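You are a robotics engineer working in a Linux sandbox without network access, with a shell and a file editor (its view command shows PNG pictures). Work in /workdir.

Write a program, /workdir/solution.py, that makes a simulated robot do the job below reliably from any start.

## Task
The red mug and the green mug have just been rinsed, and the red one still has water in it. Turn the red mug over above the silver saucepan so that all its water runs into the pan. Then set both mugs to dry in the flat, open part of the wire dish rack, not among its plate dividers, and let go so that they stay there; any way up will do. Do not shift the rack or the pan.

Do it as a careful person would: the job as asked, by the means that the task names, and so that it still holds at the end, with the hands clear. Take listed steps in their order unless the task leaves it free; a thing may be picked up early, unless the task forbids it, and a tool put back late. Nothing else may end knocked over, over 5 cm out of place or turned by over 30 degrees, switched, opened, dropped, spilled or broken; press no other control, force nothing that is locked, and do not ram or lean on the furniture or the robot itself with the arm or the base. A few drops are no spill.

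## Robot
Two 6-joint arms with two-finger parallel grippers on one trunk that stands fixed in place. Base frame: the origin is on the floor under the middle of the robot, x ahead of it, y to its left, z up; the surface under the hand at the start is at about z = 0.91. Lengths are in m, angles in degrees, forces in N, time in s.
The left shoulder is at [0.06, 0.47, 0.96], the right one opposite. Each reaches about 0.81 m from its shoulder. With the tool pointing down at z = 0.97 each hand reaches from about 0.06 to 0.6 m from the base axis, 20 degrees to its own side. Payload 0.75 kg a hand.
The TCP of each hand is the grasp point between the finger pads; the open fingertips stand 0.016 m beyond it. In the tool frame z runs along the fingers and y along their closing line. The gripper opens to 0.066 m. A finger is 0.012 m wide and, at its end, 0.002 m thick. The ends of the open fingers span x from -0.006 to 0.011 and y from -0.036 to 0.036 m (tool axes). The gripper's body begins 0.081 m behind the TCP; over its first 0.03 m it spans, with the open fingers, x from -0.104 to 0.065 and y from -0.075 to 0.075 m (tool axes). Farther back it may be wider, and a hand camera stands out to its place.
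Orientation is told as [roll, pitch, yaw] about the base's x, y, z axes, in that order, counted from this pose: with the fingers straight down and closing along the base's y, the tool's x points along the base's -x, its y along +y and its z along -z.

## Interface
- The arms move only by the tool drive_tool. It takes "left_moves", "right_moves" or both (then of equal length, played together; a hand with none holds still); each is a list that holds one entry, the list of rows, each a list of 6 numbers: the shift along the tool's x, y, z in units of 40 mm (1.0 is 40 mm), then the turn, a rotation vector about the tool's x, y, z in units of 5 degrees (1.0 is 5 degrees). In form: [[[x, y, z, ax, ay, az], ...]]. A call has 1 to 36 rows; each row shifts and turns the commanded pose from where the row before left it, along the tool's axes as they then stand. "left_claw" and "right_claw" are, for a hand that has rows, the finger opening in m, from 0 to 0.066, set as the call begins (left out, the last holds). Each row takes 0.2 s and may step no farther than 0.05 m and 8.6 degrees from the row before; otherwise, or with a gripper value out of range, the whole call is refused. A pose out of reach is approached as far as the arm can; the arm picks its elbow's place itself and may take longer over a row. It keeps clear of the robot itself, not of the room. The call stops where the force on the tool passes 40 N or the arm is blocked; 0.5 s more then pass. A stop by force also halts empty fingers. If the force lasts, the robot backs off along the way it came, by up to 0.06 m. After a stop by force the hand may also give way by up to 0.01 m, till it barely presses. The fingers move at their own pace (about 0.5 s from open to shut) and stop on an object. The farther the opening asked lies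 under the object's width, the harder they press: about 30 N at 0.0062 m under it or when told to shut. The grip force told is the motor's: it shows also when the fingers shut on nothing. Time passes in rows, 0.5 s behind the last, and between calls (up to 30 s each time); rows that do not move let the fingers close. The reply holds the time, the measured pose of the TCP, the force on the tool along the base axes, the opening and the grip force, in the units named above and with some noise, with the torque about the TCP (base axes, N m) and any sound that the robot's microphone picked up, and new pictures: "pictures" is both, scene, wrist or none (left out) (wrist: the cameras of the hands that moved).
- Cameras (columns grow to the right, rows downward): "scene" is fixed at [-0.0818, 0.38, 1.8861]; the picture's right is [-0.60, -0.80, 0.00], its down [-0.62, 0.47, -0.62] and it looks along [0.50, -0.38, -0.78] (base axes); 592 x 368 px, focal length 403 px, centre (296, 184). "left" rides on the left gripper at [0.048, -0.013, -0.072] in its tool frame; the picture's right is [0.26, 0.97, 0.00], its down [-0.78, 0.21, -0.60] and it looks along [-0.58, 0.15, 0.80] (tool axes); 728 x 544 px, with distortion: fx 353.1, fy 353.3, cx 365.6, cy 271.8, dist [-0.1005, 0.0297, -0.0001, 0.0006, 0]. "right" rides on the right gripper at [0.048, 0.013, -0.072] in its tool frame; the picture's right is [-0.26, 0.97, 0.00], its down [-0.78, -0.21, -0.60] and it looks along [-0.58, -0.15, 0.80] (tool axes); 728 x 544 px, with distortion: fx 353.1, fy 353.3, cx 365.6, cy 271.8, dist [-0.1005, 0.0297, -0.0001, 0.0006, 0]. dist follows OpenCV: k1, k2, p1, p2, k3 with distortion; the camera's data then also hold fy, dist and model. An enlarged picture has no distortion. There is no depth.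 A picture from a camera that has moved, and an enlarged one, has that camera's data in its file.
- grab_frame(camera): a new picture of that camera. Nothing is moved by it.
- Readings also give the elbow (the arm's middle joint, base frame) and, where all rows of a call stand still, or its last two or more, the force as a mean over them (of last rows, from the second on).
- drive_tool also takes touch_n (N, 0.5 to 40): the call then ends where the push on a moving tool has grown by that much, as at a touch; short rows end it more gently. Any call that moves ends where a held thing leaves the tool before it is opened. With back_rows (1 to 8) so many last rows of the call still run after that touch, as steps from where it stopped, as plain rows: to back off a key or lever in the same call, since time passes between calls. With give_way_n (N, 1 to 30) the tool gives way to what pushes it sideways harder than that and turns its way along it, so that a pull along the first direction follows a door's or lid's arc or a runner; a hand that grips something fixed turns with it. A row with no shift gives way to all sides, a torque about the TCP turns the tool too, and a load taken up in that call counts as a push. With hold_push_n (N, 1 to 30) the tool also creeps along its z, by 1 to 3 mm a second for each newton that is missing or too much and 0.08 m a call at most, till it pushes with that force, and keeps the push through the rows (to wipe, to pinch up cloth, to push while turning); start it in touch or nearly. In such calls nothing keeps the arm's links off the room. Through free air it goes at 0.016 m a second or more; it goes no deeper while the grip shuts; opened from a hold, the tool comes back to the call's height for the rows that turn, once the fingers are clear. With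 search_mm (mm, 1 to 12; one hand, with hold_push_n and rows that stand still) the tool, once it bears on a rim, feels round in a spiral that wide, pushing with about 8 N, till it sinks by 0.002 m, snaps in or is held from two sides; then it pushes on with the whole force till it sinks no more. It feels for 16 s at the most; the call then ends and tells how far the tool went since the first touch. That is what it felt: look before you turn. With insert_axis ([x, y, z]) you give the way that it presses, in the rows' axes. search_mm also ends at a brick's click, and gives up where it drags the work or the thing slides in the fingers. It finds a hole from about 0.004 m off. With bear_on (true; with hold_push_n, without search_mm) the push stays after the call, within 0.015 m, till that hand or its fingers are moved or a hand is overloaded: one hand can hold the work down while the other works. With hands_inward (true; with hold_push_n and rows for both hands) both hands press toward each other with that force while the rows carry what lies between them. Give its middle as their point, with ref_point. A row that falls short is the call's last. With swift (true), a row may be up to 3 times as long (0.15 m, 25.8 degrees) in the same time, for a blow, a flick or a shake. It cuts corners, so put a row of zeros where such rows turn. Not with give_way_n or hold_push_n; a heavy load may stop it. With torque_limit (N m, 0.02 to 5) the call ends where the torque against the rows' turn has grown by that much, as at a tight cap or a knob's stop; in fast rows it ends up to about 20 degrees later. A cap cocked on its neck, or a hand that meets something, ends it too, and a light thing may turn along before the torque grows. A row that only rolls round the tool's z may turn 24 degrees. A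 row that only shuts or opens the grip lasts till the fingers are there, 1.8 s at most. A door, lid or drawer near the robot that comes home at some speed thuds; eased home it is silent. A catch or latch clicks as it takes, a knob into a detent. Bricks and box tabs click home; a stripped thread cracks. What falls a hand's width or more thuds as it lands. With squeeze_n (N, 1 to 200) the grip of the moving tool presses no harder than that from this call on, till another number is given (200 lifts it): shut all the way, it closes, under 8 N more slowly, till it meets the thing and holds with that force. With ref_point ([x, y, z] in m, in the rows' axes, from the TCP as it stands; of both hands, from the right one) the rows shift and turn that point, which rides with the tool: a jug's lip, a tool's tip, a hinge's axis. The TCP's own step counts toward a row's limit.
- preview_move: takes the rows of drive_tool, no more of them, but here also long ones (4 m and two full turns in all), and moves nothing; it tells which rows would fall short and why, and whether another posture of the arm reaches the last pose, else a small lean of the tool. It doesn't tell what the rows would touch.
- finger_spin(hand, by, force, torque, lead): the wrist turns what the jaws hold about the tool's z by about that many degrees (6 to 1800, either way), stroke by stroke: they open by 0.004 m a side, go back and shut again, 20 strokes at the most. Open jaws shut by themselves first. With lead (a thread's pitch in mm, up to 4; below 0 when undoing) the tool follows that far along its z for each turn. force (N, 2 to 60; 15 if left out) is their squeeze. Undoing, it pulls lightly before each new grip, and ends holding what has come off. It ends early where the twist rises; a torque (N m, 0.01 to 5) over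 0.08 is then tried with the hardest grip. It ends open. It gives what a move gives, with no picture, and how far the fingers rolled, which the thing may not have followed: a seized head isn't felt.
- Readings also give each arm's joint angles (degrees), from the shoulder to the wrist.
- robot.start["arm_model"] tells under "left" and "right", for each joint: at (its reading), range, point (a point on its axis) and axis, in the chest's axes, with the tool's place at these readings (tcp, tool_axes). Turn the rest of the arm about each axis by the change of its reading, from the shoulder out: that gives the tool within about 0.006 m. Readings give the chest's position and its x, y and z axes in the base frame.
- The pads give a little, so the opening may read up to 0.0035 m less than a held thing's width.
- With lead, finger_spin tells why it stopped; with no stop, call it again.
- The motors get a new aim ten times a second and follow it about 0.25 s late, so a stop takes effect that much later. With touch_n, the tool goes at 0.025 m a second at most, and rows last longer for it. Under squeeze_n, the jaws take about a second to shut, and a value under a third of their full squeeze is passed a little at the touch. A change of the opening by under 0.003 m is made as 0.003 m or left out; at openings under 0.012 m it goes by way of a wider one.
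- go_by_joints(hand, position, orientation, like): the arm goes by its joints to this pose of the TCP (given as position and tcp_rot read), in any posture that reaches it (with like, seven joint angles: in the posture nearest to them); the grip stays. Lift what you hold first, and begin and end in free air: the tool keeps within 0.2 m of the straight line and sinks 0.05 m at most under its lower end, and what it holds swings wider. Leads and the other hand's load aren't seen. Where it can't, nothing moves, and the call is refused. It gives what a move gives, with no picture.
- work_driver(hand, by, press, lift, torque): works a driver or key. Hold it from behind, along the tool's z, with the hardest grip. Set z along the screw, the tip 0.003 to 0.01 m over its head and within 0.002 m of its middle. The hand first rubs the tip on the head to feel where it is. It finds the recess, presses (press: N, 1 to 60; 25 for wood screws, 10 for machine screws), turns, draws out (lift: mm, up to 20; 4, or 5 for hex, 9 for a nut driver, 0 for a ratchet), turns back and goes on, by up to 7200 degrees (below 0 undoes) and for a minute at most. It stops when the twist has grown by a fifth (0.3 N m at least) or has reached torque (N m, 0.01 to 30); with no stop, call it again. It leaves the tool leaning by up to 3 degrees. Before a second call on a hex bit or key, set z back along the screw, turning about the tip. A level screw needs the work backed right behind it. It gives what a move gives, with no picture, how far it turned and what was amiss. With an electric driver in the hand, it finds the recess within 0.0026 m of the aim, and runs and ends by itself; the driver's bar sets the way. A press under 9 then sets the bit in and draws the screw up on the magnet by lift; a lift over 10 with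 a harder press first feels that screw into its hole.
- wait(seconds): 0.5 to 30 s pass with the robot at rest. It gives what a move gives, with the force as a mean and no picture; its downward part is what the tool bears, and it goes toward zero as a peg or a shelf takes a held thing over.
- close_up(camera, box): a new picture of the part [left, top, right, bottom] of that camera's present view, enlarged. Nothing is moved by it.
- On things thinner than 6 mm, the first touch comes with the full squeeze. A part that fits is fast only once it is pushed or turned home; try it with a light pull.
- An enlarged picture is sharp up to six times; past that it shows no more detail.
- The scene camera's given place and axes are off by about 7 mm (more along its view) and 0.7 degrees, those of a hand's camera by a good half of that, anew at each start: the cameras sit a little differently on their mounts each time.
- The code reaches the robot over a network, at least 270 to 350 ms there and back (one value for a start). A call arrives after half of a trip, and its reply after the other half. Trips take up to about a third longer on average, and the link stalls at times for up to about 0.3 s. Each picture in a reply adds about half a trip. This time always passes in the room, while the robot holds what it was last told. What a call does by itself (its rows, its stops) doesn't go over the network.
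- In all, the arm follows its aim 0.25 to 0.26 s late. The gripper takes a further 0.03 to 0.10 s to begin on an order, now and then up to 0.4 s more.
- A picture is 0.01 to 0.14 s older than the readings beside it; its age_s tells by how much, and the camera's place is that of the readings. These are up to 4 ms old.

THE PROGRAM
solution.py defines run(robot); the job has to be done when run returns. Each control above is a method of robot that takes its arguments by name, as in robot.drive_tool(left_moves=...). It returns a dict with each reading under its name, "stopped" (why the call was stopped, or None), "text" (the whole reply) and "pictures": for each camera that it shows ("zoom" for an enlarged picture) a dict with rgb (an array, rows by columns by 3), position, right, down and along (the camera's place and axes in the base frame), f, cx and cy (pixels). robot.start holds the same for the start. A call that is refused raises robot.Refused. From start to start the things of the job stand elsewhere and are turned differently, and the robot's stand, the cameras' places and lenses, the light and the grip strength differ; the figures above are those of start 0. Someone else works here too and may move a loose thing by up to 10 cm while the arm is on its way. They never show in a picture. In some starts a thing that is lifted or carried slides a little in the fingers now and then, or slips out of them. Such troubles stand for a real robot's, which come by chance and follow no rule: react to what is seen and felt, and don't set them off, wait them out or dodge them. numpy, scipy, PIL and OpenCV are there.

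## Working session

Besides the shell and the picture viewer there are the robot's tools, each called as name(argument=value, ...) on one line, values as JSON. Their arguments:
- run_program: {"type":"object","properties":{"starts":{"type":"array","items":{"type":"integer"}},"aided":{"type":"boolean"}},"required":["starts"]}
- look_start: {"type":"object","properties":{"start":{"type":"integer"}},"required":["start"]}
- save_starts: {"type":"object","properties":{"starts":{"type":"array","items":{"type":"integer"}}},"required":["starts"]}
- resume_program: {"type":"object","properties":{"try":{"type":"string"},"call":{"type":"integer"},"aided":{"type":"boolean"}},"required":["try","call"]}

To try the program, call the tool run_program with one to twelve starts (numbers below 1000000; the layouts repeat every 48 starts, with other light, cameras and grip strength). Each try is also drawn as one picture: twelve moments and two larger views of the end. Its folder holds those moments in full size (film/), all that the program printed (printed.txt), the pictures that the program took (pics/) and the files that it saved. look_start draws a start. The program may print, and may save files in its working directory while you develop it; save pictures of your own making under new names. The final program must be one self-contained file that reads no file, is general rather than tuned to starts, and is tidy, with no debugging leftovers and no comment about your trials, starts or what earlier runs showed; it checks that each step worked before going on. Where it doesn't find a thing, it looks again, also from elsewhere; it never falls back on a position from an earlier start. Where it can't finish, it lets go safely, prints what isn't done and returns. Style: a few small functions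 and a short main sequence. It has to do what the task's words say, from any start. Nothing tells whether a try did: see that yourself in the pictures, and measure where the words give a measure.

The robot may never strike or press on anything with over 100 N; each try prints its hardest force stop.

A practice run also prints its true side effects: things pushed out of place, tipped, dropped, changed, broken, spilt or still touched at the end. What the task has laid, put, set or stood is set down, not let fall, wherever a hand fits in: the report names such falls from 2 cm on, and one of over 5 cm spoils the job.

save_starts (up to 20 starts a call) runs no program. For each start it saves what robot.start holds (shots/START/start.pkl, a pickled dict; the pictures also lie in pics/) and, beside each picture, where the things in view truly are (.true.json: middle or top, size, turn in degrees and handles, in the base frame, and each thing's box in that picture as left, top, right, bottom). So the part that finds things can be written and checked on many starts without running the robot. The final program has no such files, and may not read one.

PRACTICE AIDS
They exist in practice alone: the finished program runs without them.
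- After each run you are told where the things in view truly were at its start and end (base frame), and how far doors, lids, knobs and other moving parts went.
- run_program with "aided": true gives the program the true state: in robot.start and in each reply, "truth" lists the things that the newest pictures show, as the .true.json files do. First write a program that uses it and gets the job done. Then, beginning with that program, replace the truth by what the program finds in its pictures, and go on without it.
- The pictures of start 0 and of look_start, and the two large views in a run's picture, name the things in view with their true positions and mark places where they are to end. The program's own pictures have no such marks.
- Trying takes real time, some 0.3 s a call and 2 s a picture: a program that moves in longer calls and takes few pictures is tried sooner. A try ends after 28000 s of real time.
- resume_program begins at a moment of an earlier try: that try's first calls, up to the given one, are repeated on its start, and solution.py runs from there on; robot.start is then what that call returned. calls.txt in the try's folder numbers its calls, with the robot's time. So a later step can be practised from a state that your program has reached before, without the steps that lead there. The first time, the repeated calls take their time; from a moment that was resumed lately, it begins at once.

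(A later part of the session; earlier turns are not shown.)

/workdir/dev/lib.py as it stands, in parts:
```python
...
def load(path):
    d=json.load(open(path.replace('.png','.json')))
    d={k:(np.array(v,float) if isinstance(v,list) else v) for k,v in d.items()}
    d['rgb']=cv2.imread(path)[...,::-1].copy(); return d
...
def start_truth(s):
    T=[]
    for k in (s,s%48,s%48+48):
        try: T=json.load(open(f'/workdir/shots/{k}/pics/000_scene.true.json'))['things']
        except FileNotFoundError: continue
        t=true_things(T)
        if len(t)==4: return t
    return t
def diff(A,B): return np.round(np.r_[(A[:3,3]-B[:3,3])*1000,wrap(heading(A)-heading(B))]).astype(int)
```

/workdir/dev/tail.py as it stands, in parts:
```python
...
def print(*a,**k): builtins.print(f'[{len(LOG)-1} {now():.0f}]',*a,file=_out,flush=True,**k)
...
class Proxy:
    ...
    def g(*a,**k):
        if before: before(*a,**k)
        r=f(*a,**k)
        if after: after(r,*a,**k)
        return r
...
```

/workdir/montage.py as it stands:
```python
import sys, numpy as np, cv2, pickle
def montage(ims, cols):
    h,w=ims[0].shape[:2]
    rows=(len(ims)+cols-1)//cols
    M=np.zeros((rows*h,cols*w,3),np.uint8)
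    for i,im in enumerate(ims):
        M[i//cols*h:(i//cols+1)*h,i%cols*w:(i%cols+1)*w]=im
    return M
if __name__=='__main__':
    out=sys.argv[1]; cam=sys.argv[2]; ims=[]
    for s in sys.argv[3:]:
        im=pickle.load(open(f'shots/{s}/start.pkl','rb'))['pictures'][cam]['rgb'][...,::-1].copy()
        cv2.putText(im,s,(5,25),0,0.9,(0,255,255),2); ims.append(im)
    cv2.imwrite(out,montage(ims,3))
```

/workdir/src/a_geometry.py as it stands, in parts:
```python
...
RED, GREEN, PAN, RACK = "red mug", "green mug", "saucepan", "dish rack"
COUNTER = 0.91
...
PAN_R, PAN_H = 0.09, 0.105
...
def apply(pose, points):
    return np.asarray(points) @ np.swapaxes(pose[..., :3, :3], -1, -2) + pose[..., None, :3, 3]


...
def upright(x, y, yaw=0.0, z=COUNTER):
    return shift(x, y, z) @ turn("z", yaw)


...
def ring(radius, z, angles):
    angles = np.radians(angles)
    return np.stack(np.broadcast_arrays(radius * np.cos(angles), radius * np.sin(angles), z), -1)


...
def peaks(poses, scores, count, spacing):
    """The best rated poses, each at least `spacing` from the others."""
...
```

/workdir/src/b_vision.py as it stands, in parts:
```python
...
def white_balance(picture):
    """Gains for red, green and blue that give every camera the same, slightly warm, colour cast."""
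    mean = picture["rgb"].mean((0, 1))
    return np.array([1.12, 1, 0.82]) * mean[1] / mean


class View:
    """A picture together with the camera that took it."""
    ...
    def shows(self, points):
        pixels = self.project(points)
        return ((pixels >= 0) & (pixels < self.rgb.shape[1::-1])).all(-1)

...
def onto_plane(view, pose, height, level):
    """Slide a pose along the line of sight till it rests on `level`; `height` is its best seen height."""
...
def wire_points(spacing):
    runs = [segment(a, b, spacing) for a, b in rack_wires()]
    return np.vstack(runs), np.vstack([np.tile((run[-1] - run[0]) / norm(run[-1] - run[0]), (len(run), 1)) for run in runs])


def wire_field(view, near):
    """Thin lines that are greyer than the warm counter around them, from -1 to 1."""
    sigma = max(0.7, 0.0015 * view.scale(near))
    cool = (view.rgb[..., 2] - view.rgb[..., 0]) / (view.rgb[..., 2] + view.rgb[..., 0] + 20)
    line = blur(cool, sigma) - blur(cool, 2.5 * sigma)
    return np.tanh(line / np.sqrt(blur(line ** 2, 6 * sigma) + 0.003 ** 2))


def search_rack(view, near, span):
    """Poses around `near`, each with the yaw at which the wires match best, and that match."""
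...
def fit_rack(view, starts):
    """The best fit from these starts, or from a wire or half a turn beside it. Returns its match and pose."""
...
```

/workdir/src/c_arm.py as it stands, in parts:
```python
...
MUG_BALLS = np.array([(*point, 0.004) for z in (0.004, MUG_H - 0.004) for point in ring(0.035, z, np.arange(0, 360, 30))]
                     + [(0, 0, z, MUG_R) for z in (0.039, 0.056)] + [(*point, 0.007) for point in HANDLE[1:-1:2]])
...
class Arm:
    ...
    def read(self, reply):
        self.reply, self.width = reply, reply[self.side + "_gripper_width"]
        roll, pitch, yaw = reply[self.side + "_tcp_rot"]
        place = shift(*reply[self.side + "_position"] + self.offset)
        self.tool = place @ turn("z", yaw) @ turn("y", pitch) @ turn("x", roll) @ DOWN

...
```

```bash
cd /workdir && grep -n "locate dish" runs/039_start1238/out.txt | cut -c1-200 | head -40; grep -n "locate dish" runs/*_start1215/out.txt | cut -c1-200 | head
```

```text
1:[4 11] locate dish rack 0.07 (0.765 0.148 0.910 h-89 t0) T(0.770 0.150 0.910 h-90 t0) m=(456, 521) rack=0.55
16:[43 133] locate dish rack 0.11 (0.764 0.148 0.910 h-89 t0) T(0.770 0.150 0.910 h-90 t0) m=(460, 525) rack=0.55
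24:[59 182] locate dish rack 0.11 (0.764 0.148 0.910 h-89 t0) T(0.770 0.150 0.910 h-90 t0) m=(457, 525) rack=0.55
29:[64 193] locate dish rack 0.11 (0.764 0.148 0.910 h-89 t0) T(0.770 0.150 0.910 h-90 t0) m=(459, 524) rack=0.54
45:[96 277] locate dish rack 0.11 (0.764 0.148 0.910 h-89 t0) T(0.770 0.150 0.910 h-90 t0) m=(429, 525) rack=0.49
61:[134 367] locate dish rack 0.11 None T(0.770 0.150 0.910 h-90 t0) m=(417, 742) rack=0.4
68:[153 406] locate dish rack 0.11 None T(0.770 0.150 0.910 h-90 t0) m=(378, 525) rack=0.38
69:[155 406] locate dish rack 0.07 None  m=(502, 1054) rack=0.15
70:[156 406] locate dish rack 0.07 None  m=(512, 1048) rack=0.16
71:[157 406] locate dish rack 0.07 None  m=(509, 1078) rack=0.12
72:[158 406] locate dish rack 0.07 None  m=(576, 1146) rack=0.16
73:[161 440] locate dish rack 0.2 None T(0.770 0.150 0.910 h-90 t0) m=(665, 946) rack=0.43
74:[163 450] locate dish rack 0.2 None  m=(469, 972) rack=0.12
75:[165 458] locate dish rack 0.2 None T(0.770 0.150 0.910 h-90 t0) m=(558, 1037) rack=0.26
76:[167 468] locate dish rack 0.2 None T(0.770 0.150 0.910 h-90 t0) m=(507, 1007) rack=0.14
77:[171 491] locate dish rack 0.2 None T(0.770 0.150 0.910 h-90 t0) m=(445, 1000) rack=0.11
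78:[173 500] locate dish rack 0.2 None T(0.770 0.150 0.910 h-90 t0) m=(480, 921) rack=0.14
79:[175 509] locate dish rack 0.2 None T(0.770 0.150 0.910 h-90 t0) m=(518, 1064) rack=0.11
83:[179 521] locate dish rack 0.11 None T(0.770 0.150 0.910 h-90 t0) m=(376, 524) rack=0.38
84:[181 521] locate dish rack 0.07 None T(0.770 0.150 0.910 h-90 t0) m=(522, 1061) rack=0.15
85:[182 521] locate dish rack 0.07 None T(0.770 0.150 0.910 h-90 t0) m=(519, 1057) rack=0.16
86:[183 521] locate dish rack 0.07 None T(0.770 0.150 0.910 h-90 t0) m=(522, 1107) rack=0.12
87:[184 521] locate dish rack 0.07 None T(0.770 0.150 0.910 h-90 t0) m=(377, 522) rack=0.39
88:[187 557] locate dish rack 0.2 None T(0.770 0.150 0.910 h-90 t0) m=(558, 1044) rack=0.18
89:[189 567] locate dish rack 0.2 None  m=(516, 973) rack=0.16
90:[191 576] locate dish rack 0.2 None T(0.770 0.150 0.910 h-90 t0) m=(631, 898) rack=0.4
91:[193 586] locate dish rack 0.2 None T(0.770 0.150 0.910 h-90 t0) m=(477, 985) rack=0.14
92:[197 607] locate dish rack 0.2 None T(0.770 0.150 0.910 h-90 t0) m=(480, 1008) rack=0.15
93:[199 617] locate dish rack 0.2 None T(0.770 0.150 0.910 h-90 t0) m=(475, 915) rack=0.13
94:[201 625] locate dish rack 0.2 None T(0.770 0.150 0.910 h-90 t0) m=(476, 1017) rack=0.11
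98:[205 637] locate dish rack 0.11 None T(0.770 0.150 0.910 h-90 t0) m=(381, 590) rack=0.39
99:[207 637] locate dish rack 0.07 None T(0.770 0.150 0.910 h-90 t0) m=(511, 1058) rack=0.16
100:[208 637] locate dish rack 0.07 None T(0.770 0.150 0.910 h-90 t0) m=(528, 1052) rack=0.16
101:[209 637] locate dish rack 0.07 None T(0.770 0.150 0.910 h-90 t0) m=(525, 1080) rack=0.16
102:[210 637] locate dish rack 0.07 None T(0.770 0.150 0.910 h-90 t0) m=(466, 1041) rack=0.12
103:[213 673] locate dish rack 0.2 None T(0.770 0.150 0.910 h-90 t0) m=(470, 906) rack=0.16
104:[215 683] locate dish rack 0.2 None  m=(465, 948) rack=0.12
105:[217 690] locate dish rack 0.2 None T(0.770 0.150 0.910 h-90 t0) m=(582, 1087) rack=0.27
106:[219 699] locate dish rack 0.2 None  m=(474, 965) rack=0.12
107:[222 719] locate dish rack 0.2 None  m=(532, 982) rack=0.15
1:[4 11] locate dish rack 0.07 None T(0.602 0.138 0.910 h98 t0) m=(567, 955) rack=0.24
2:[5 11] locate dish rack 0.07 (0.631 0.180 0.910 h98 t0) T(0.602 0.138 0.910 h98 t0) m=(773, 927) rack=0.58
17:[38 130] locate dish rack 0.11 None T(0.602 0.138 0.910 h98 t0) m=(562, 955) rack=0.23
25:[54 179] locate dish rack 0.11 None T(0.602 0.138 0.910 h98 t0) m=(618, 938) rack=0.42
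48:[94 297] locate dish rack 0.11 None T(0.602 0.138 0.910 h98 t0) m=(545, 953) rack=0.23
64:[131 388] locate dish rack 0.11 None T(0.602 0.138 0.910 h98 t0) m=(518, 932) rack=0.18
71:[149 426] locate dish rack 0.11 (0.631 0.180 0.910 h98 t0) T(0.602 0.138 0.910 h98 t0) m=(729, 939) rack=0.5
```

```bash
cd /workdir && ls -d runs/*_start1215; cut -c1-190 runs/*_start1215/out.txt | head -80
```

```text
runs/037_start1215
[4 11] locate dish rack 0.07 None T(0.602 0.138 0.910 h98 t0) m=(567, 955) rack=0.24
[5 11] locate dish rack 0.07 (0.631 0.180 0.910 h98 t0) T(0.602 0.138 0.910 h98 t0) m=(773, 927) rack=0.58
[7 11] locate saucepan 0.07 (0.516 -0.298 0.910 h7 t0) T(0.499 -0.316 0.910 h7 t0) pan=0.81 at=[ 0.516 -0.298]
[9 11] locate red mug 0.07 (0.355 -0.096 0.910 h-92 t0) T(0.345 -0.118 0.909 h-91 t0) tilt0 m=(86, 176)
[11 11] locate green mug 0.07 (0.294 0.280 0.910 h104 t0) T(0.284 0.237 0.909 h99 t0) tilt0 m=(106, 179)
[14 41] align left [ 27.  38. -11.] m=(747, 835) rack=0.71
[19 67] align right [30. 43. -4.] m=(631, 822) rack=0.59
[22 85] locate red mug 0.11 (0.355 -0.096 0.910 h-93 t0) T(0.345 -0.118 0.909 h-91 t0) tilt0 m=(84, 176)
[24 95] locate red mug 0.12 (0.377 -0.074 0.910 h-96 t0) T(0.345 -0.118 0.909 h-91 t0) tilt0 m=(90, 174)
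[24 95] plan [ 2.2  2.5  1.6  2.9  2.8  2.   2.6  4.  13. ] [ 31.42  -0.29  17.47   0.     0.    63.96  35.7  122.62  47.16   0.  ] 0.70
[24 95] == pick_up right
[26 103]   confirm [21.6 19.8  5.6] (0.378 -0.073 0.916 h-96 t2) m=(88, 170)
[28 107]   confirm [-0.5  0.6 -1.6] (0.377 -0.072 0.914 h-96 t2) m=(80, 156)
[31 111]   confirm [-0.3 -0.8 -1.6] (0.376 -0.074 0.912 h-96 t1) m=(72, 152)
[35 120]   grasp slid 7.4 tip(lean 17 t 3.8 r -36.0 z 67.0) tip(lean 15 t 5.4 r -35.8 z 64.0) w 0.0048 (0.373 -0.072 1.061 h-91 t4) T(0.346 -0.120 1.056 h-89 t0) tilt2 m=(77, 162)
[35 120] plan [2.1 2.5 1.6 2.9] [ 68.64  30.35 124.63  50.16   0.  ] 0.94
[38 130] locate dish rack 0.11 None T(0.602 0.138 0.910 h98 t0) m=(562, 955) rack=0.23
[39 130] locate saucepan 0.11 None T(0.499 -0.316 0.910 h7 t0) pan=0.34 at=[ 0.514 -0.3  ]
[40 130] locate green mug 0.11 (0.294 0.280 0.910 h102 t0) T(0.284 0.237 0.909 h99 t0) tilt0 m=(108, 179)
[41 130]   grasp slid 3.6 tip(lean 15 t 5.4 r -35.8 z 64.0) tip(lean 16 t 6.5 r -35.8 z 65.9) w 0.0048 (0.510 -0.344 1.060 h147 t2) T(0.484 -0.394 1.059 h147 t0) tilt4 m=(73, 153)
[41 130] == pour right
[48 160]   grasp slid 3.8 tip(lean 16 t 6.5 r -35.8 z 65.9) tip(lean 15 t 4.8 r -35.4 z 66.8) w 0.0044 (0.540 -0.317 1.288 h169 t144) T[0.482, -0.332, 1.265] yaw168.0 tilt146 mine [ 0.51  -0
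[51 170] plan [ 0.2  0.3 -2.4  2.9] [-0.13  0.02 11.99  0.01 12.   24.67] 1.91
[51 170] plan [6.9 4.5 1.7 2.7] [  0.37   0.05 -25.66   0.     0.    17.54] 0.09
[54 179] locate dish rack 0.11 None T(0.602 0.138 0.910 h98 t0) m=(618, 938) rack=0.42
[55 179] locate saucepan 0.11 (0.514 -0.300 0.910 h8 t0) T(0.499 -0.316 0.910 h7 t0) pan=0.84 at=[ 0.514 -0.3  ]
[56 179] locate green mug 0.11 (0.293 0.279 0.910 h104 t0) T(0.284 0.237 0.909 h99 t0) tilt0 m=(107, 179)
[57 179]   grasp slid 3.2 tip(lean 15 t 4.8 r -35.4 z 66.8) tip(lean 14 t 3.6 r -37.3 z 65.5) w 0.0048 (0.375 0.049 1.080 h-146 t18) T(0.343 -0.007 1.071 h-142 t0) tilt15 m=(72, 153)
[57 179] == put_down right
[63 197]   lowered [ 2.  -0.5  1.1] [ 3.1 -2.1  5. ] [6.2, 10.8, 16.5] (0.377 0.050 0.911 h-142 t1)
[68 214] locate red mug 0.11 (0.360 0.030 0.910 h-143 t0) T(0.350 0.002 0.909 h-139 t0) tilt0 m=(94, 174)
[69 214] locate green mug 0.11 (0.294 0.279 0.910 h102 t0) T(0.284 0.237 0.909 h99 t0) tilt0 m=(107, 180)
[71 225] locate green mug 0.12 (0.296 0.264 0.910 h96 t0) T(0.284 0.237 0.909 h99 t0) tilt0 m=(95, 170)
[71 225] plan [ 1.4  1.9  1.2  2.7  3.9  1.8  2.6  3.2 14. ] [-41.12   0.64   1.63   0.     0.     0.14   0.03 115.38   0.    11.19  27.32] 0.70
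[71 225] == pick_up left
[73 234]   confirm [  9.1 -10.4   3.4] (0.299 0.262 0.914 h98 t5) m=(136, 175)
[76 239]   confirm None None m=(3, 172)
[76 239] Setback: the green mug has been moved
[78 247] locate green mug 0.11 (0.387 0.260 0.910 h98 t0) T(0.373 0.218 0.909 h94 t0) tilt0 m=(105, 174)
[80 257] locate green mug 0.12 (0.389 0.244 0.910 h92 t0) T(0.373 0.218 0.909 h94 t0) tilt0 m=(96, 167)
[80 257] plan [1.7 1.3 1.1 2.4 7.2 1.9 2.6 1.7 2.9] [79.46 -0.87 26.18  0.    4.64  0.14  0.02  1.92  0.    0.35 29.52] 0.76
[80 257] == pick_up left
[82 270]   confirm [ 1.9 -2.6 -6.2] (0.385 0.256 0.904 h90 t3) m=(115, 164)
[84 274]   confirm [3.  1.4 1.5] (0.387 0.258 0.905 h92 t3) m=(86, 156)
[86 276]   confirm [ 2.   1.4 -0.2] (0.388 0.259 0.905 h92 t4) m=(72, 153)
[90 286]   grasp slid 2.2 tip(lean 26 t 5.8 r -36.0 z 70.5) tip(lean 26 t 5.4 r -37.3 z 70.8) w 0.0041 (0.387 0.259 1.062 h92 t3) T(0.366 0.219 1.067 h98 t0) tilt3 m=(71, 161)
[90 286] plan [1.6 1.4 1.1 2.7] [ 0.14  0.02  0.63  0.    0.65 16.69] 0.65
[94 297] locate dish rack 0.11 None T(0.602 0.138 0.910 h98 t0) m=(545, 953) rack=0.23
[95 297] locate saucepan 0.11 (0.514 -0.300 0.910 h8 t0) T(0.499 -0.316 0.910 h7 t0) pan=0.83 at=[ 0.514 -0.3  ]
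[96 297] locate red mug 0.11 (0.360 0.031 0.910 h-142 t0) T(0.350 0.002 0.909 h-139 t0) tilt0 m=(94, 174)
[97 297]   grasp slid 0.9 tip(lean 26 t 5.4 r -37.3 z 70.8) tip(lean 26 t 4.7 r -37.0 z 71.0) w 0.0041 (0.675 0.328 1.073 h36 t16) T(0.635 0.288 1.077 h42 t0) tilt16 m=(72, 160)
[97 297] == put_down left
[104 317]   lowered [-0.2  0.  -2.6] [-0.  -1.3  3.9] [17.3, -7.4, 16.1] (0.674 0.327 0.932 h35 t2)
[109 332] locate green mug 0.11 (0.676 0.340 0.934 h36 t0) T(0.645 0.290 0.933 h41 t0) tilt0 m=(89, 173)
[110 332] locate red mug 0.11 (0.360 0.030 0.910 h-142 t0) T(0.350 0.002 0.909 h-139 t0) tilt0 m=(93, 174)
[113 347] locate red mug 0.12 (0.363 0.033 0.910 h-145 t0) T(0.350 0.002 0.909 h-139 t0) tilt0 m=(107, 180)
[113 347] plan [ 1.5  1.4  1.1  2.8  8.7  2.1  2.7  2.4 10.2] [-4.01  0.43 35.    0.    7.04 -0.    0.01 18.86  0.02  8.46 18.45] 1.48
[113 347] == pick_up left
[116 358]   confirm [12.  14.8  6.2] (0.370 0.042 0.916 h-139 t2) m=(73, 161)
[119 363]   confirm [3.3 1.7 0.4] (0.373 0.043 0.917 h-145 t3) m=(63, 144)
[122 367]   confirm [ 2.8  0.8 -0.7] (0.375 0.042 0.916 h-146 t4) m=(65, 143)
[126 377]   grasp slid 4.0 tip(lean 35 t 7.7 r 36.0 z 74.0) tip(lean 34 t 9.0 r 35.0 z 71.3) w 0.0044 (0.377 0.043 1.055 h-149 t9) T(0.352 0.006 1.048 h-142 t0) tilt6 m=(58, 147)
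[126 377] plan [1.6 1.2 1.  2.7] [ 0.    0.01 14.35  0.    8.5  22.27] 1.27
[131 388] locate dish rack 0.11 None T(0.602 0.138 0.910 h98 t0) m=(518, 932) rack=0.18
[132 388] locate saucepan 0.11 (0.514 -0.300 0.910 h8 t0) T(0.499 -0.316 0.910 h7 t0) pan=0.83 at=[ 0.514 -0.3  ]
[133 388] locate green mug 0.11 (0.677 0.340 0.934 h35 t0) T(0.645 0.290 0.933 h41 t0) tilt0 m=(91, 173)
[134 388]   grasp slid 3.0 tip(lean 34 t 9.0 r 35.0 z 71.3) tip(lean 34 t 8.4 r 35.9 z 68.8) w 0.0044 (0.704 0.192 1.077 h-96 t22) T(0.666 0.153 1.078 h-90 t0) tilt21 m=(49, 142)
[134 388] == put_down left
[143 409]   lowered [1.6 1.7 0. ] [3.1 0.6 5.9] [17.5, -7.5, 14.8] (0.708 0.192 0.940 h-97 t10)
[148 426] locate red mug 0.11 (0.708 0.190 0.934 h-78 t0) T(0.679 0.151 0.933 h-80 t0) tilt0 m=(87, 172)
[149 426] locate dish rack 0.11 (0.631 0.180 0.910 h98 t0) T(0.602 0.138 0.910 h98 t0) m=(729, 939) rack=0.5
[150 426] locate red mug 0.11 (0.708 0.190 0.934 h-76 t0) T(0.679 0.151 0.933 h-80 t0) tilt0 m=(86, 173)
[151 426] locate green mug 0.11 (0.677 0.340 0.934 h35 t0) T(0.645 0.290 0.933 h41 t0) tilt0 m=(91, 173)
[151 426] END cpu 103
```

```bash
cd /workdir && cat dev/l_pics.py; python dev/l_pics.py runs/039_start1238 3 3; cat dev/t_wb.py
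```

```text
exec(open('/workdir/dev/lib.py').read())
L=pickle.load(open(f'runs/{sys.argv[1]}/log.pkl','rb'))
P=[(i,p) for i,(n,k,r) in enumerate(L) for c,p in (r.get('pictures') or {}).items() if c in('left','right') and i>=int(sys.argv[2])][:int(sys.argv[3])]
ims=[]
for i,p in P:
    im=cv2.resize(canvas(View(p)),(485,363),interpolation=cv2.INTER_AREA); cv2.putText(im,str(i),(3,20),0,0.7,(0,255,255),2); ims.append(im)
while len(ims)%3: ims.append(ims[0]*0)
cv2.imwrite('v/g.png',np.vstack([np.hstack(ims[i:i+3]) for i in range(0,len(ims),3)]))
exec(open('/workdir/dev/lib.py').read())
import re
_fm=fit_mug; S=[]
def fit_mug(*a,**k):
    r=_fm(*a,**k); S.append(r[1]); return r
for run in sys.argv[1:]:
    L=pickle.load(open(f'{run}/log.pkl','rb')); o=[]; G={c:white_balance(p) for c,p in L[0][2]['pictures'].items()}; G['zoom']=G['scene']; seen=set()
    for l in open(f'{run}/out.txt'):
        m=re.match(r'\[(\d+) \d+\] locate (\w+ mug) (\S+) (None|\(\S+ \S+ \S+ h\S+ t0\)) T\((\S+) (\S+) (\S+) h(\S+) t0\) tilt(\d+)',l)
        if not m: continue
        c,p=list(L[int(m[1])][2]['pictures'].items())[0]
        if (c,m[2]) in seen: continue
        seen.add((c,m[2])); near=upright(float(m[5])+0.01,float(m[6])-0.01,float(m[8])+90,float(m[7])); sh=[]
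        mean=L[0][2]['pictures'][c.replace('zoom','scene')]['rgb'].mean((0,1)); full=mean[1]*np.array([1.12,1,.82])/mean
        for g in (1.0,G[c],full):
            S.clear(); locate_mug(View(p,g),near,float(m[3]),m[2]); sh.append('%.2f'%S[0])
        o.append(f'{c[0]}{m[2][0]} '+'/'.join(sh))
    print(run[5:],*[f'{c[0]}{G[c].round(2)[::2]}' for c in ('scene','left','right')],'|',' | '.join(o),flush=True)Traceback (most recent call last):
  File "/workdir/dev/l_pics.py", line 2, in <module>
    L=pickle.load(open(f'runs/{sys.argv[1]}/log.pkl','rb'))
                  ~~~~^^^^^^^^^^^^^^^^^^^^^^^^^^^^^^^^^^^^
FileNotFoundError: [Errno 2] No such file or directory: 'runs/runs/039_start1238/log.pkl'
```

```bash
cd /workdir && cat > dev/t_rk6.py <<'E'
exec(open('/workdir/dev/lib.py').read())
L=pickle.load(open('runs/039_start1238/log.pkl','rb')); G=white_balance(L[0][2]['pictures']['scene']); print(G)
ims=[]
for i in (4,153):
    v=View(L[i][2]['pictures']['zoom'],G); near=upright(0.764,0.148,-89)
    f=wire_field(v,near); a=np.clip(v.rgb[...,::-1],0,255).astype(np.uint8); b=cv2.cvtColor(((f+1)*127).astype(np.uint8),cv2.COLOR_GRAY2BGR)
    ims.append(np.hstack([a,b])); print(a.shape)
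w=min(i.shape[1] for i in ims)
cv2.imwrite('v/g.png',np.vstack([i[:,:w] for i in ims]))
E
python dev/t_rk6.py
```

```text
[0.991 1.    0.958]
(368, 592, 3)
(368, 592, 3)
```

View /workdir/v/g.png

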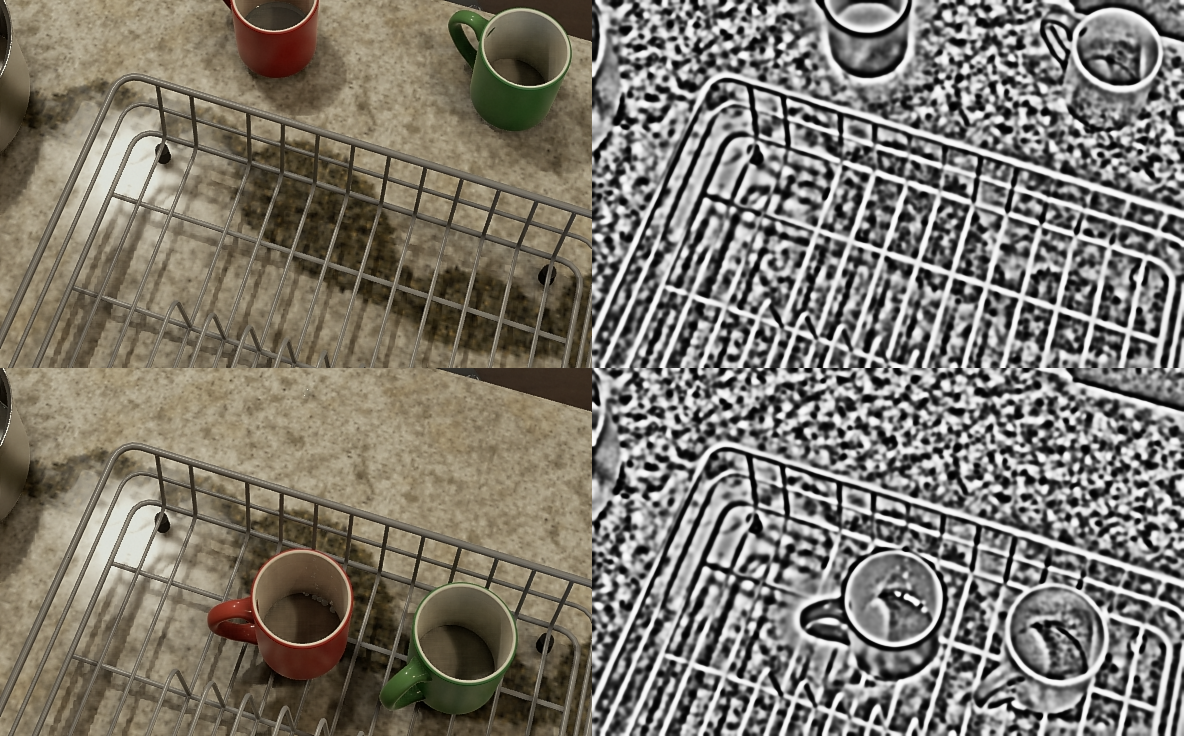

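```bash
cd /workdir && cat > dev/t_rk6.py <<'E'
exec(open('/workdir/dev/lib.py').read())
L=pickle.load(open('runs/039_start1238/log.pkl','rb'))
print([ (i,k) for i,(n,k,r) in enumerate(L[:8])])
cv2.imwrite('v/g.png',cv2.resize(L[0][2]['pictures']['scene']['rgb'][...,::-1],None,fx=2,fy=2))
E
python dev/t_rk6.py
```

```text
[(0, {}), (1, {'left_moves': [[[-2.7755575615628914e-15, 0.0, 0.0, -4.356388326717402e-18, -1.6553907725471979e-15, 5.9044865711474714e-18], [0.013932475803848932, 0.39894863840209405, 9.726861054937253e-05, 0.005319055465113355, -8.46506677239003e-16, -0.7618861948231584], [0.013932475803846156, 0.39894863840209543, 9.726861054937253e-05, 0.0053190554651132115, 7.294791786460864e-16, -0.7618861948231577], [0.013932475803848932, 0.39894863840209405, 9.726861054937253e-05, 0.005319055465113302, 1.609516643164534e-16, -0.7618861948231583], [0.013932475803853095, 0.39894863840209405, 9.726861054937253e-05, 0.005319055465113627, -4.340352545755224e-15, -0.7618861948231588], [0.01393247580385032, 0.398948638402101, 9.726861054937253e-05, 0.005319055465112907, 4.3611975832701964e-15, -0.7618861948231572], [0.013932475803844768, 0.39894863840209266, 9.72686105382703e-05, 0.0053190554651135, -6.324419350419e-16, -0.7618861948231562], [0.01393247580385032, 0.3989486384020996, 9.726861055492364e-05, 0.00531905546511327, 7.336171031481268e-16, -0.7618861948231582], [0.013932475803844768, 0.39894863840209543, 9.72686105382703e-05, 0.005319055465113163, -7.48944907993713e-16, -0.761886194823159], [0.013932475803854483, 0.39894863840209405, 9.726861055492364e-05, 0.005319055465113098, 7.502659355342706e-17, -0.7618861948231572], [0.013932475803851707, 0.3989486384020968, 9.726861054937253e-05, 0.005319055465114062, -1.2583370130078018e-15, -0.7618861948231596], [0.013932475803851707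, 0.3989486384020982, 9.726861054937253e-05, 0.005319055465113559, 4.804266334998061e-17, -0.7618861948231579], [0.01393247580384338, 0.39894863840209266, 9.726861054937253e-05, 0.0053190554651125965, -1.265466676351693e-16, -0.7618861948231569], [0.013932475803860034, 0.3989486384020996, 9.72686105382703e-05, 0.005319055465112915, -2.306397524559805e-15, -0.7618861948231601], [0.013932475803840605, 0.3989486384020899, 9.726861055492364e-05, 0.005319055465113852, 6.530480219870373e-15, -0.7618861948231593], [0.013932475803848932, 0.3989486384020989, 9.726861054937253e-05, 0.005319055465113343, -4.193368804992607e-15, -0.7618861948231579], [0.013932475803854483, 0.3989486384020933, 9.726861054937253e-05, 0.005319055465113076, 3.1117580792855617e-15, -0.7618861948231576], [0.013932475803840605, 0.3989486384020975, 9.726861054937253e-05, 0.005319055465113499, 1.0523149973076219e-15, -0.7618861948231557], [0.013932475803851707, 0.3989486384020947, 9.726861054937253e-05, 0.005319055465113157, -2.6342843308764137e-17, -0.761886194823159], [0.01393247580384338, 0.3989486384020968, 9.726861054937253e-05, 0.005319055465113472, -4.1756126406974654e-15, -0.761886194823159], [0.013932475803851707, 0.3989486384020965, 9.726861056047476e-05, 0.0053190554651132965, -1.4781909641326422e-16, -0.7618861948231573], [0.01393247580384338, 0.39894863840209766, 9.726861054382141e-05, 0.005319055465113499, 4.3743495780489823e-16, -0.7618861948231583], [2.7755575615628914e-15, -6.938893903907228e-16, 0.0, -2.4229985489421176e-17, 1.2620575433566922e-15, 1.0468936929777987e-15]]]}), (2, {'right_moves': [[[1.3877787807814457e-15, 0.0, 0.0, -8.828950445929142e-18, -7.967715022027891e-16, -6.777892747396405e-18], [0.012758932499899733, -0.399651759906558, 0.0007643309420490851, -0.003989305776319545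, 0.001329755764851971, 0.76189315747169], [0.012758932499892794, -0.3996517599065552, 0.0007643309420490851, -0.003989305776319409, 0.0013297557648530535, 0.7618931574716886], [0.012758932499898346, -0.3996517599065594, 0.0007643309420490851, -0.003989305776319462, 0.0013297557648522332, 0.7618931574716903], [0.012758932499901121, -0.3996517599065566, 0.0007643309420379829, -0.003989305776319631, 0.0013297557648520228, 0.7618931574716897], [0.012758932499901121, -0.39965175990655244, 0.0007643309420546363, -0.003989305776319832, 0.0013297557648537883, 0.7618931574716906], [0.012758932499890019, -0.3996517599065566, 0.0007643309420490851, -0.003989305776319414, 0.0013297557648516115, 0.7618931574716878], [0.012758932499898346, -0.39965175990656354, 0.0007643309420379829, -0.00398930577631983, 0.0013297557648526562, 0.7618931574716922], [0.012758932499898346, -0.3996517599065538, 0.0007643309420546363, -0.003989305776318764, 0.001329755764852328, 0.7618931574716896], [0.012758932499892794, -0.3996517599065566, 0.0007643309420490851, -0.003989305776320213, 0.0013297557648519085, 0.7618931574716903], [0.01275893249989557, -0.3996517599065552, 0.0007643309420490851, -0.00398930577631935, 0.0013297557648511427, 0.7618931574716892], [0.012758932499903897, -0.39965175990655244, 0.0007643309420379829, -0.0039893057763193155, 0.0013297557648525137, 0.7618931574716888], [0.012758932499898346, -0.3996517599065538, 0.0007643309420546363, -0.0039893057763191455, 0.0013297557648521373, 0.7618931574716845], [0.01275893249989557, -0.39965175990656493, 0.0007643309420379829, -0.003989305776318548, 0.001329755764852648, 0.761893157471693], [0.012758932499901121, -0.3996517599065566, 0.0007643309420546363, -0.00398930577632059, 0.0013297557648543556, 0.7618931574716874], [0.012758932499903897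, -0.39965175990655727, 0.0007643309420490851, -0.00398930577631906, 0.001329755764850556, 0.7618931574716906], [0.012758932499898346, -0.3996517599065566, 0.0007643309420601874, -0.003989305776319241, 0.0013297557648524658, 0.7618931574716903], [0.012758932499898346, -0.399651759906558, 0.0007643309420324318, -0.00398930577631937, 0.0013297557648540357, 0.7618931574716912], [0.01275893249989557, -0.3996517599065559, 0.0007643309420546363, -0.0039893057763192834, 0.0013297557648504251, 0.7618931574716907], [0.01275893249989557, -0.39965175990656043, 0.0007643309420379829, -0.003989305776319997, 0.0013297557648563186, 0.7618931574716896], [0.01275893249989557, -0.3996517599065545, 0.0007643309420546363, -0.003989305776319588, 0.0013297557648518673, 0.7618931574716866], [0.012758932499892794, -0.39965175990655766, 0.0007643309420490851, -0.003989305776319205, 0.0013297557648523633, 0.7618931574716908], [2.7755575615628914e-15, -9.54097911787244e-16, 0.0, 5.6306721619203254e-18, 7.406924181942941e-19, -5.007932761442264e-16]]]}), (3, {'camera': 'scene'}), (4, {'camera': 'scene', 'box': [178, 243, 414, 368]}), (5, {'camera': 'scene'}), (6, {'camera': 'scene', 'box': [41, 143, 252, 354]}), (7, {'camera': 'scene'})]
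```

View /workdir/v/g.png

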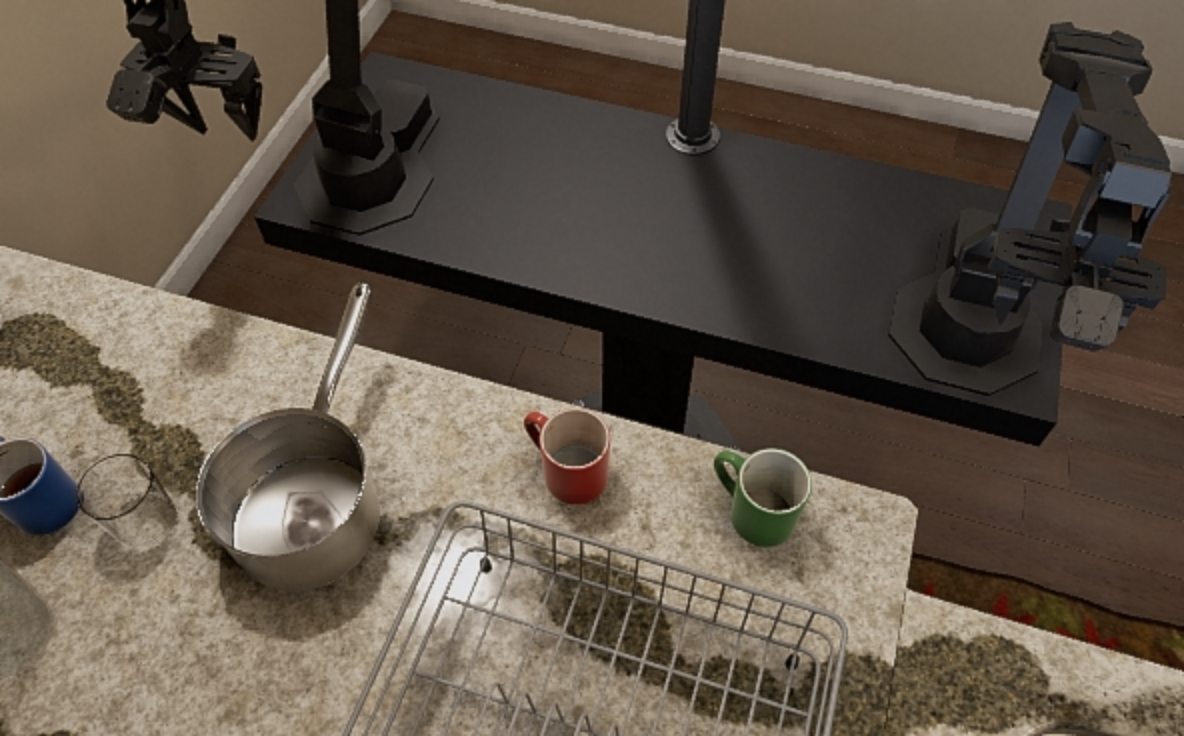

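```bash
cd /workdir && cat > dev/t_rk7.py <<'E'
exec(open('/workdir/dev/lib.py').read())
import os
pts=wire_points(0.008)[0]; o=[]
for d in sorted(os.listdir('shots'),key=int):
    s=int(d); st=pickle.load(open(f'shots/{s}/start.pkl','rb')); t=start_truth(s); v=View(st['pictures']['scene'])
    pan=np.vstack([ring(PAN_R,PAN_H,np.arange(0,360,10))])
    o.append((v.shows(apply(t[RACK],pts)).mean(),v.shows(apply(t[PAN],pan)).mean(),v.shows(apply(t[RED],MUG_BALLS[:,:3])).mean(),v.shows(apply(t[GREEN],MUG_BALLS[:,:3])).mean(),s))
o=np.array(o); print(len(o))
for k in range(4): print(o[o[:,k].argsort()[:10]][:,[k,4]].T)
E
python dev/t_rk7.py
```

```text
200
[[   0.559    0.593    0.601    0.617    0.632    0.661    0.662    0.726    0.748    0.813]
 [2085.      17.      24.    2098.      72.      45.    2064.    2054.    2067.      69.   ]]
[[1. 1. 1. 1. 1. 1. 1. 1. 1. 1.]
 [0. 1. 2. 3. 4. 5. 6. 7. 8. 9.]]
[[1. 1. 1. 1. 1. 1. 1. 1. 1. 1.]
 [0. 1. 2. 3. 4. 5. 6. 7. 8. 9.]]
[[1. 1. 1. 1. 1. 1. 1. 1. 1. 1.]
 [0. 1. 2. 3. 4. 5. 6. 7. 8. 9.]]
```

```bash
cd /workdir && cat > dev/t_rk8.py <<'E'
exec(open('/workdir/dev/lib.py').read())
import re
for run in sorted(glob.glob('runs/03[16789]_*')):
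    try: lines=[l for l in open(f'{run}/out.txt') if 'locate dish' in l]
    except FileNotFoundError: continue
    first=None; L=None; n=0
    for l in lines:
        m=re.match(r'\[(\d+) \d+\] locate dish rack (\S+) (None|\((\S+) (\S+) \S+ h(\S+) t0\)).*rack=(\S+)',l)
        if m[3]!='None' and first is None: first=upright(float(m[4]),float(m[5]),float(m[6]))
        if first is not None and 0.22<float(m[7])<0.49 and n<5:
            n+=1
            L=L or pickle.load(open(f'{run}/log.pkl','rb')); c,p=list(L[int(m[1])][2]['pictures'].items())[0]
            v=View(p,white_balance(L[0][2]['pictures'][c.replace('zoom','scene')]))
            match,pose=fit_rack(v,peaks(*search_rack(v,first,0.11),8,0.012))
            print(run[5:],m[1],c,m[7],'%.2f'%match,diff(onto_plane(v,pose,0.05,COUNTER),first),flush=True)
E
timeout 550 python dev/t_rk8.py
```

```text
037_start1215 38 zoom 0.23 0.38 [88 12  0  2]
037_start1215 54 zoom 0.42 0.42 [0 0 0 0]
037_start1215 94 zoom 0.23 0.23 [ 91 -29   0   0]
039_start1238 134 zoom 0.4 0.40 [0 0 0 0]
039_start1238 153 zoom 0.38 0.38 [-1  0  0  0]
039_start1238 161 left 0.43 0.42 [-11   9   0  -1]
039_start1238 165 left 0.26 0.22 [-27  12   0   0]
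039_start1238 179 zoom 0.38 0.38 [-1  0  0  0]
```

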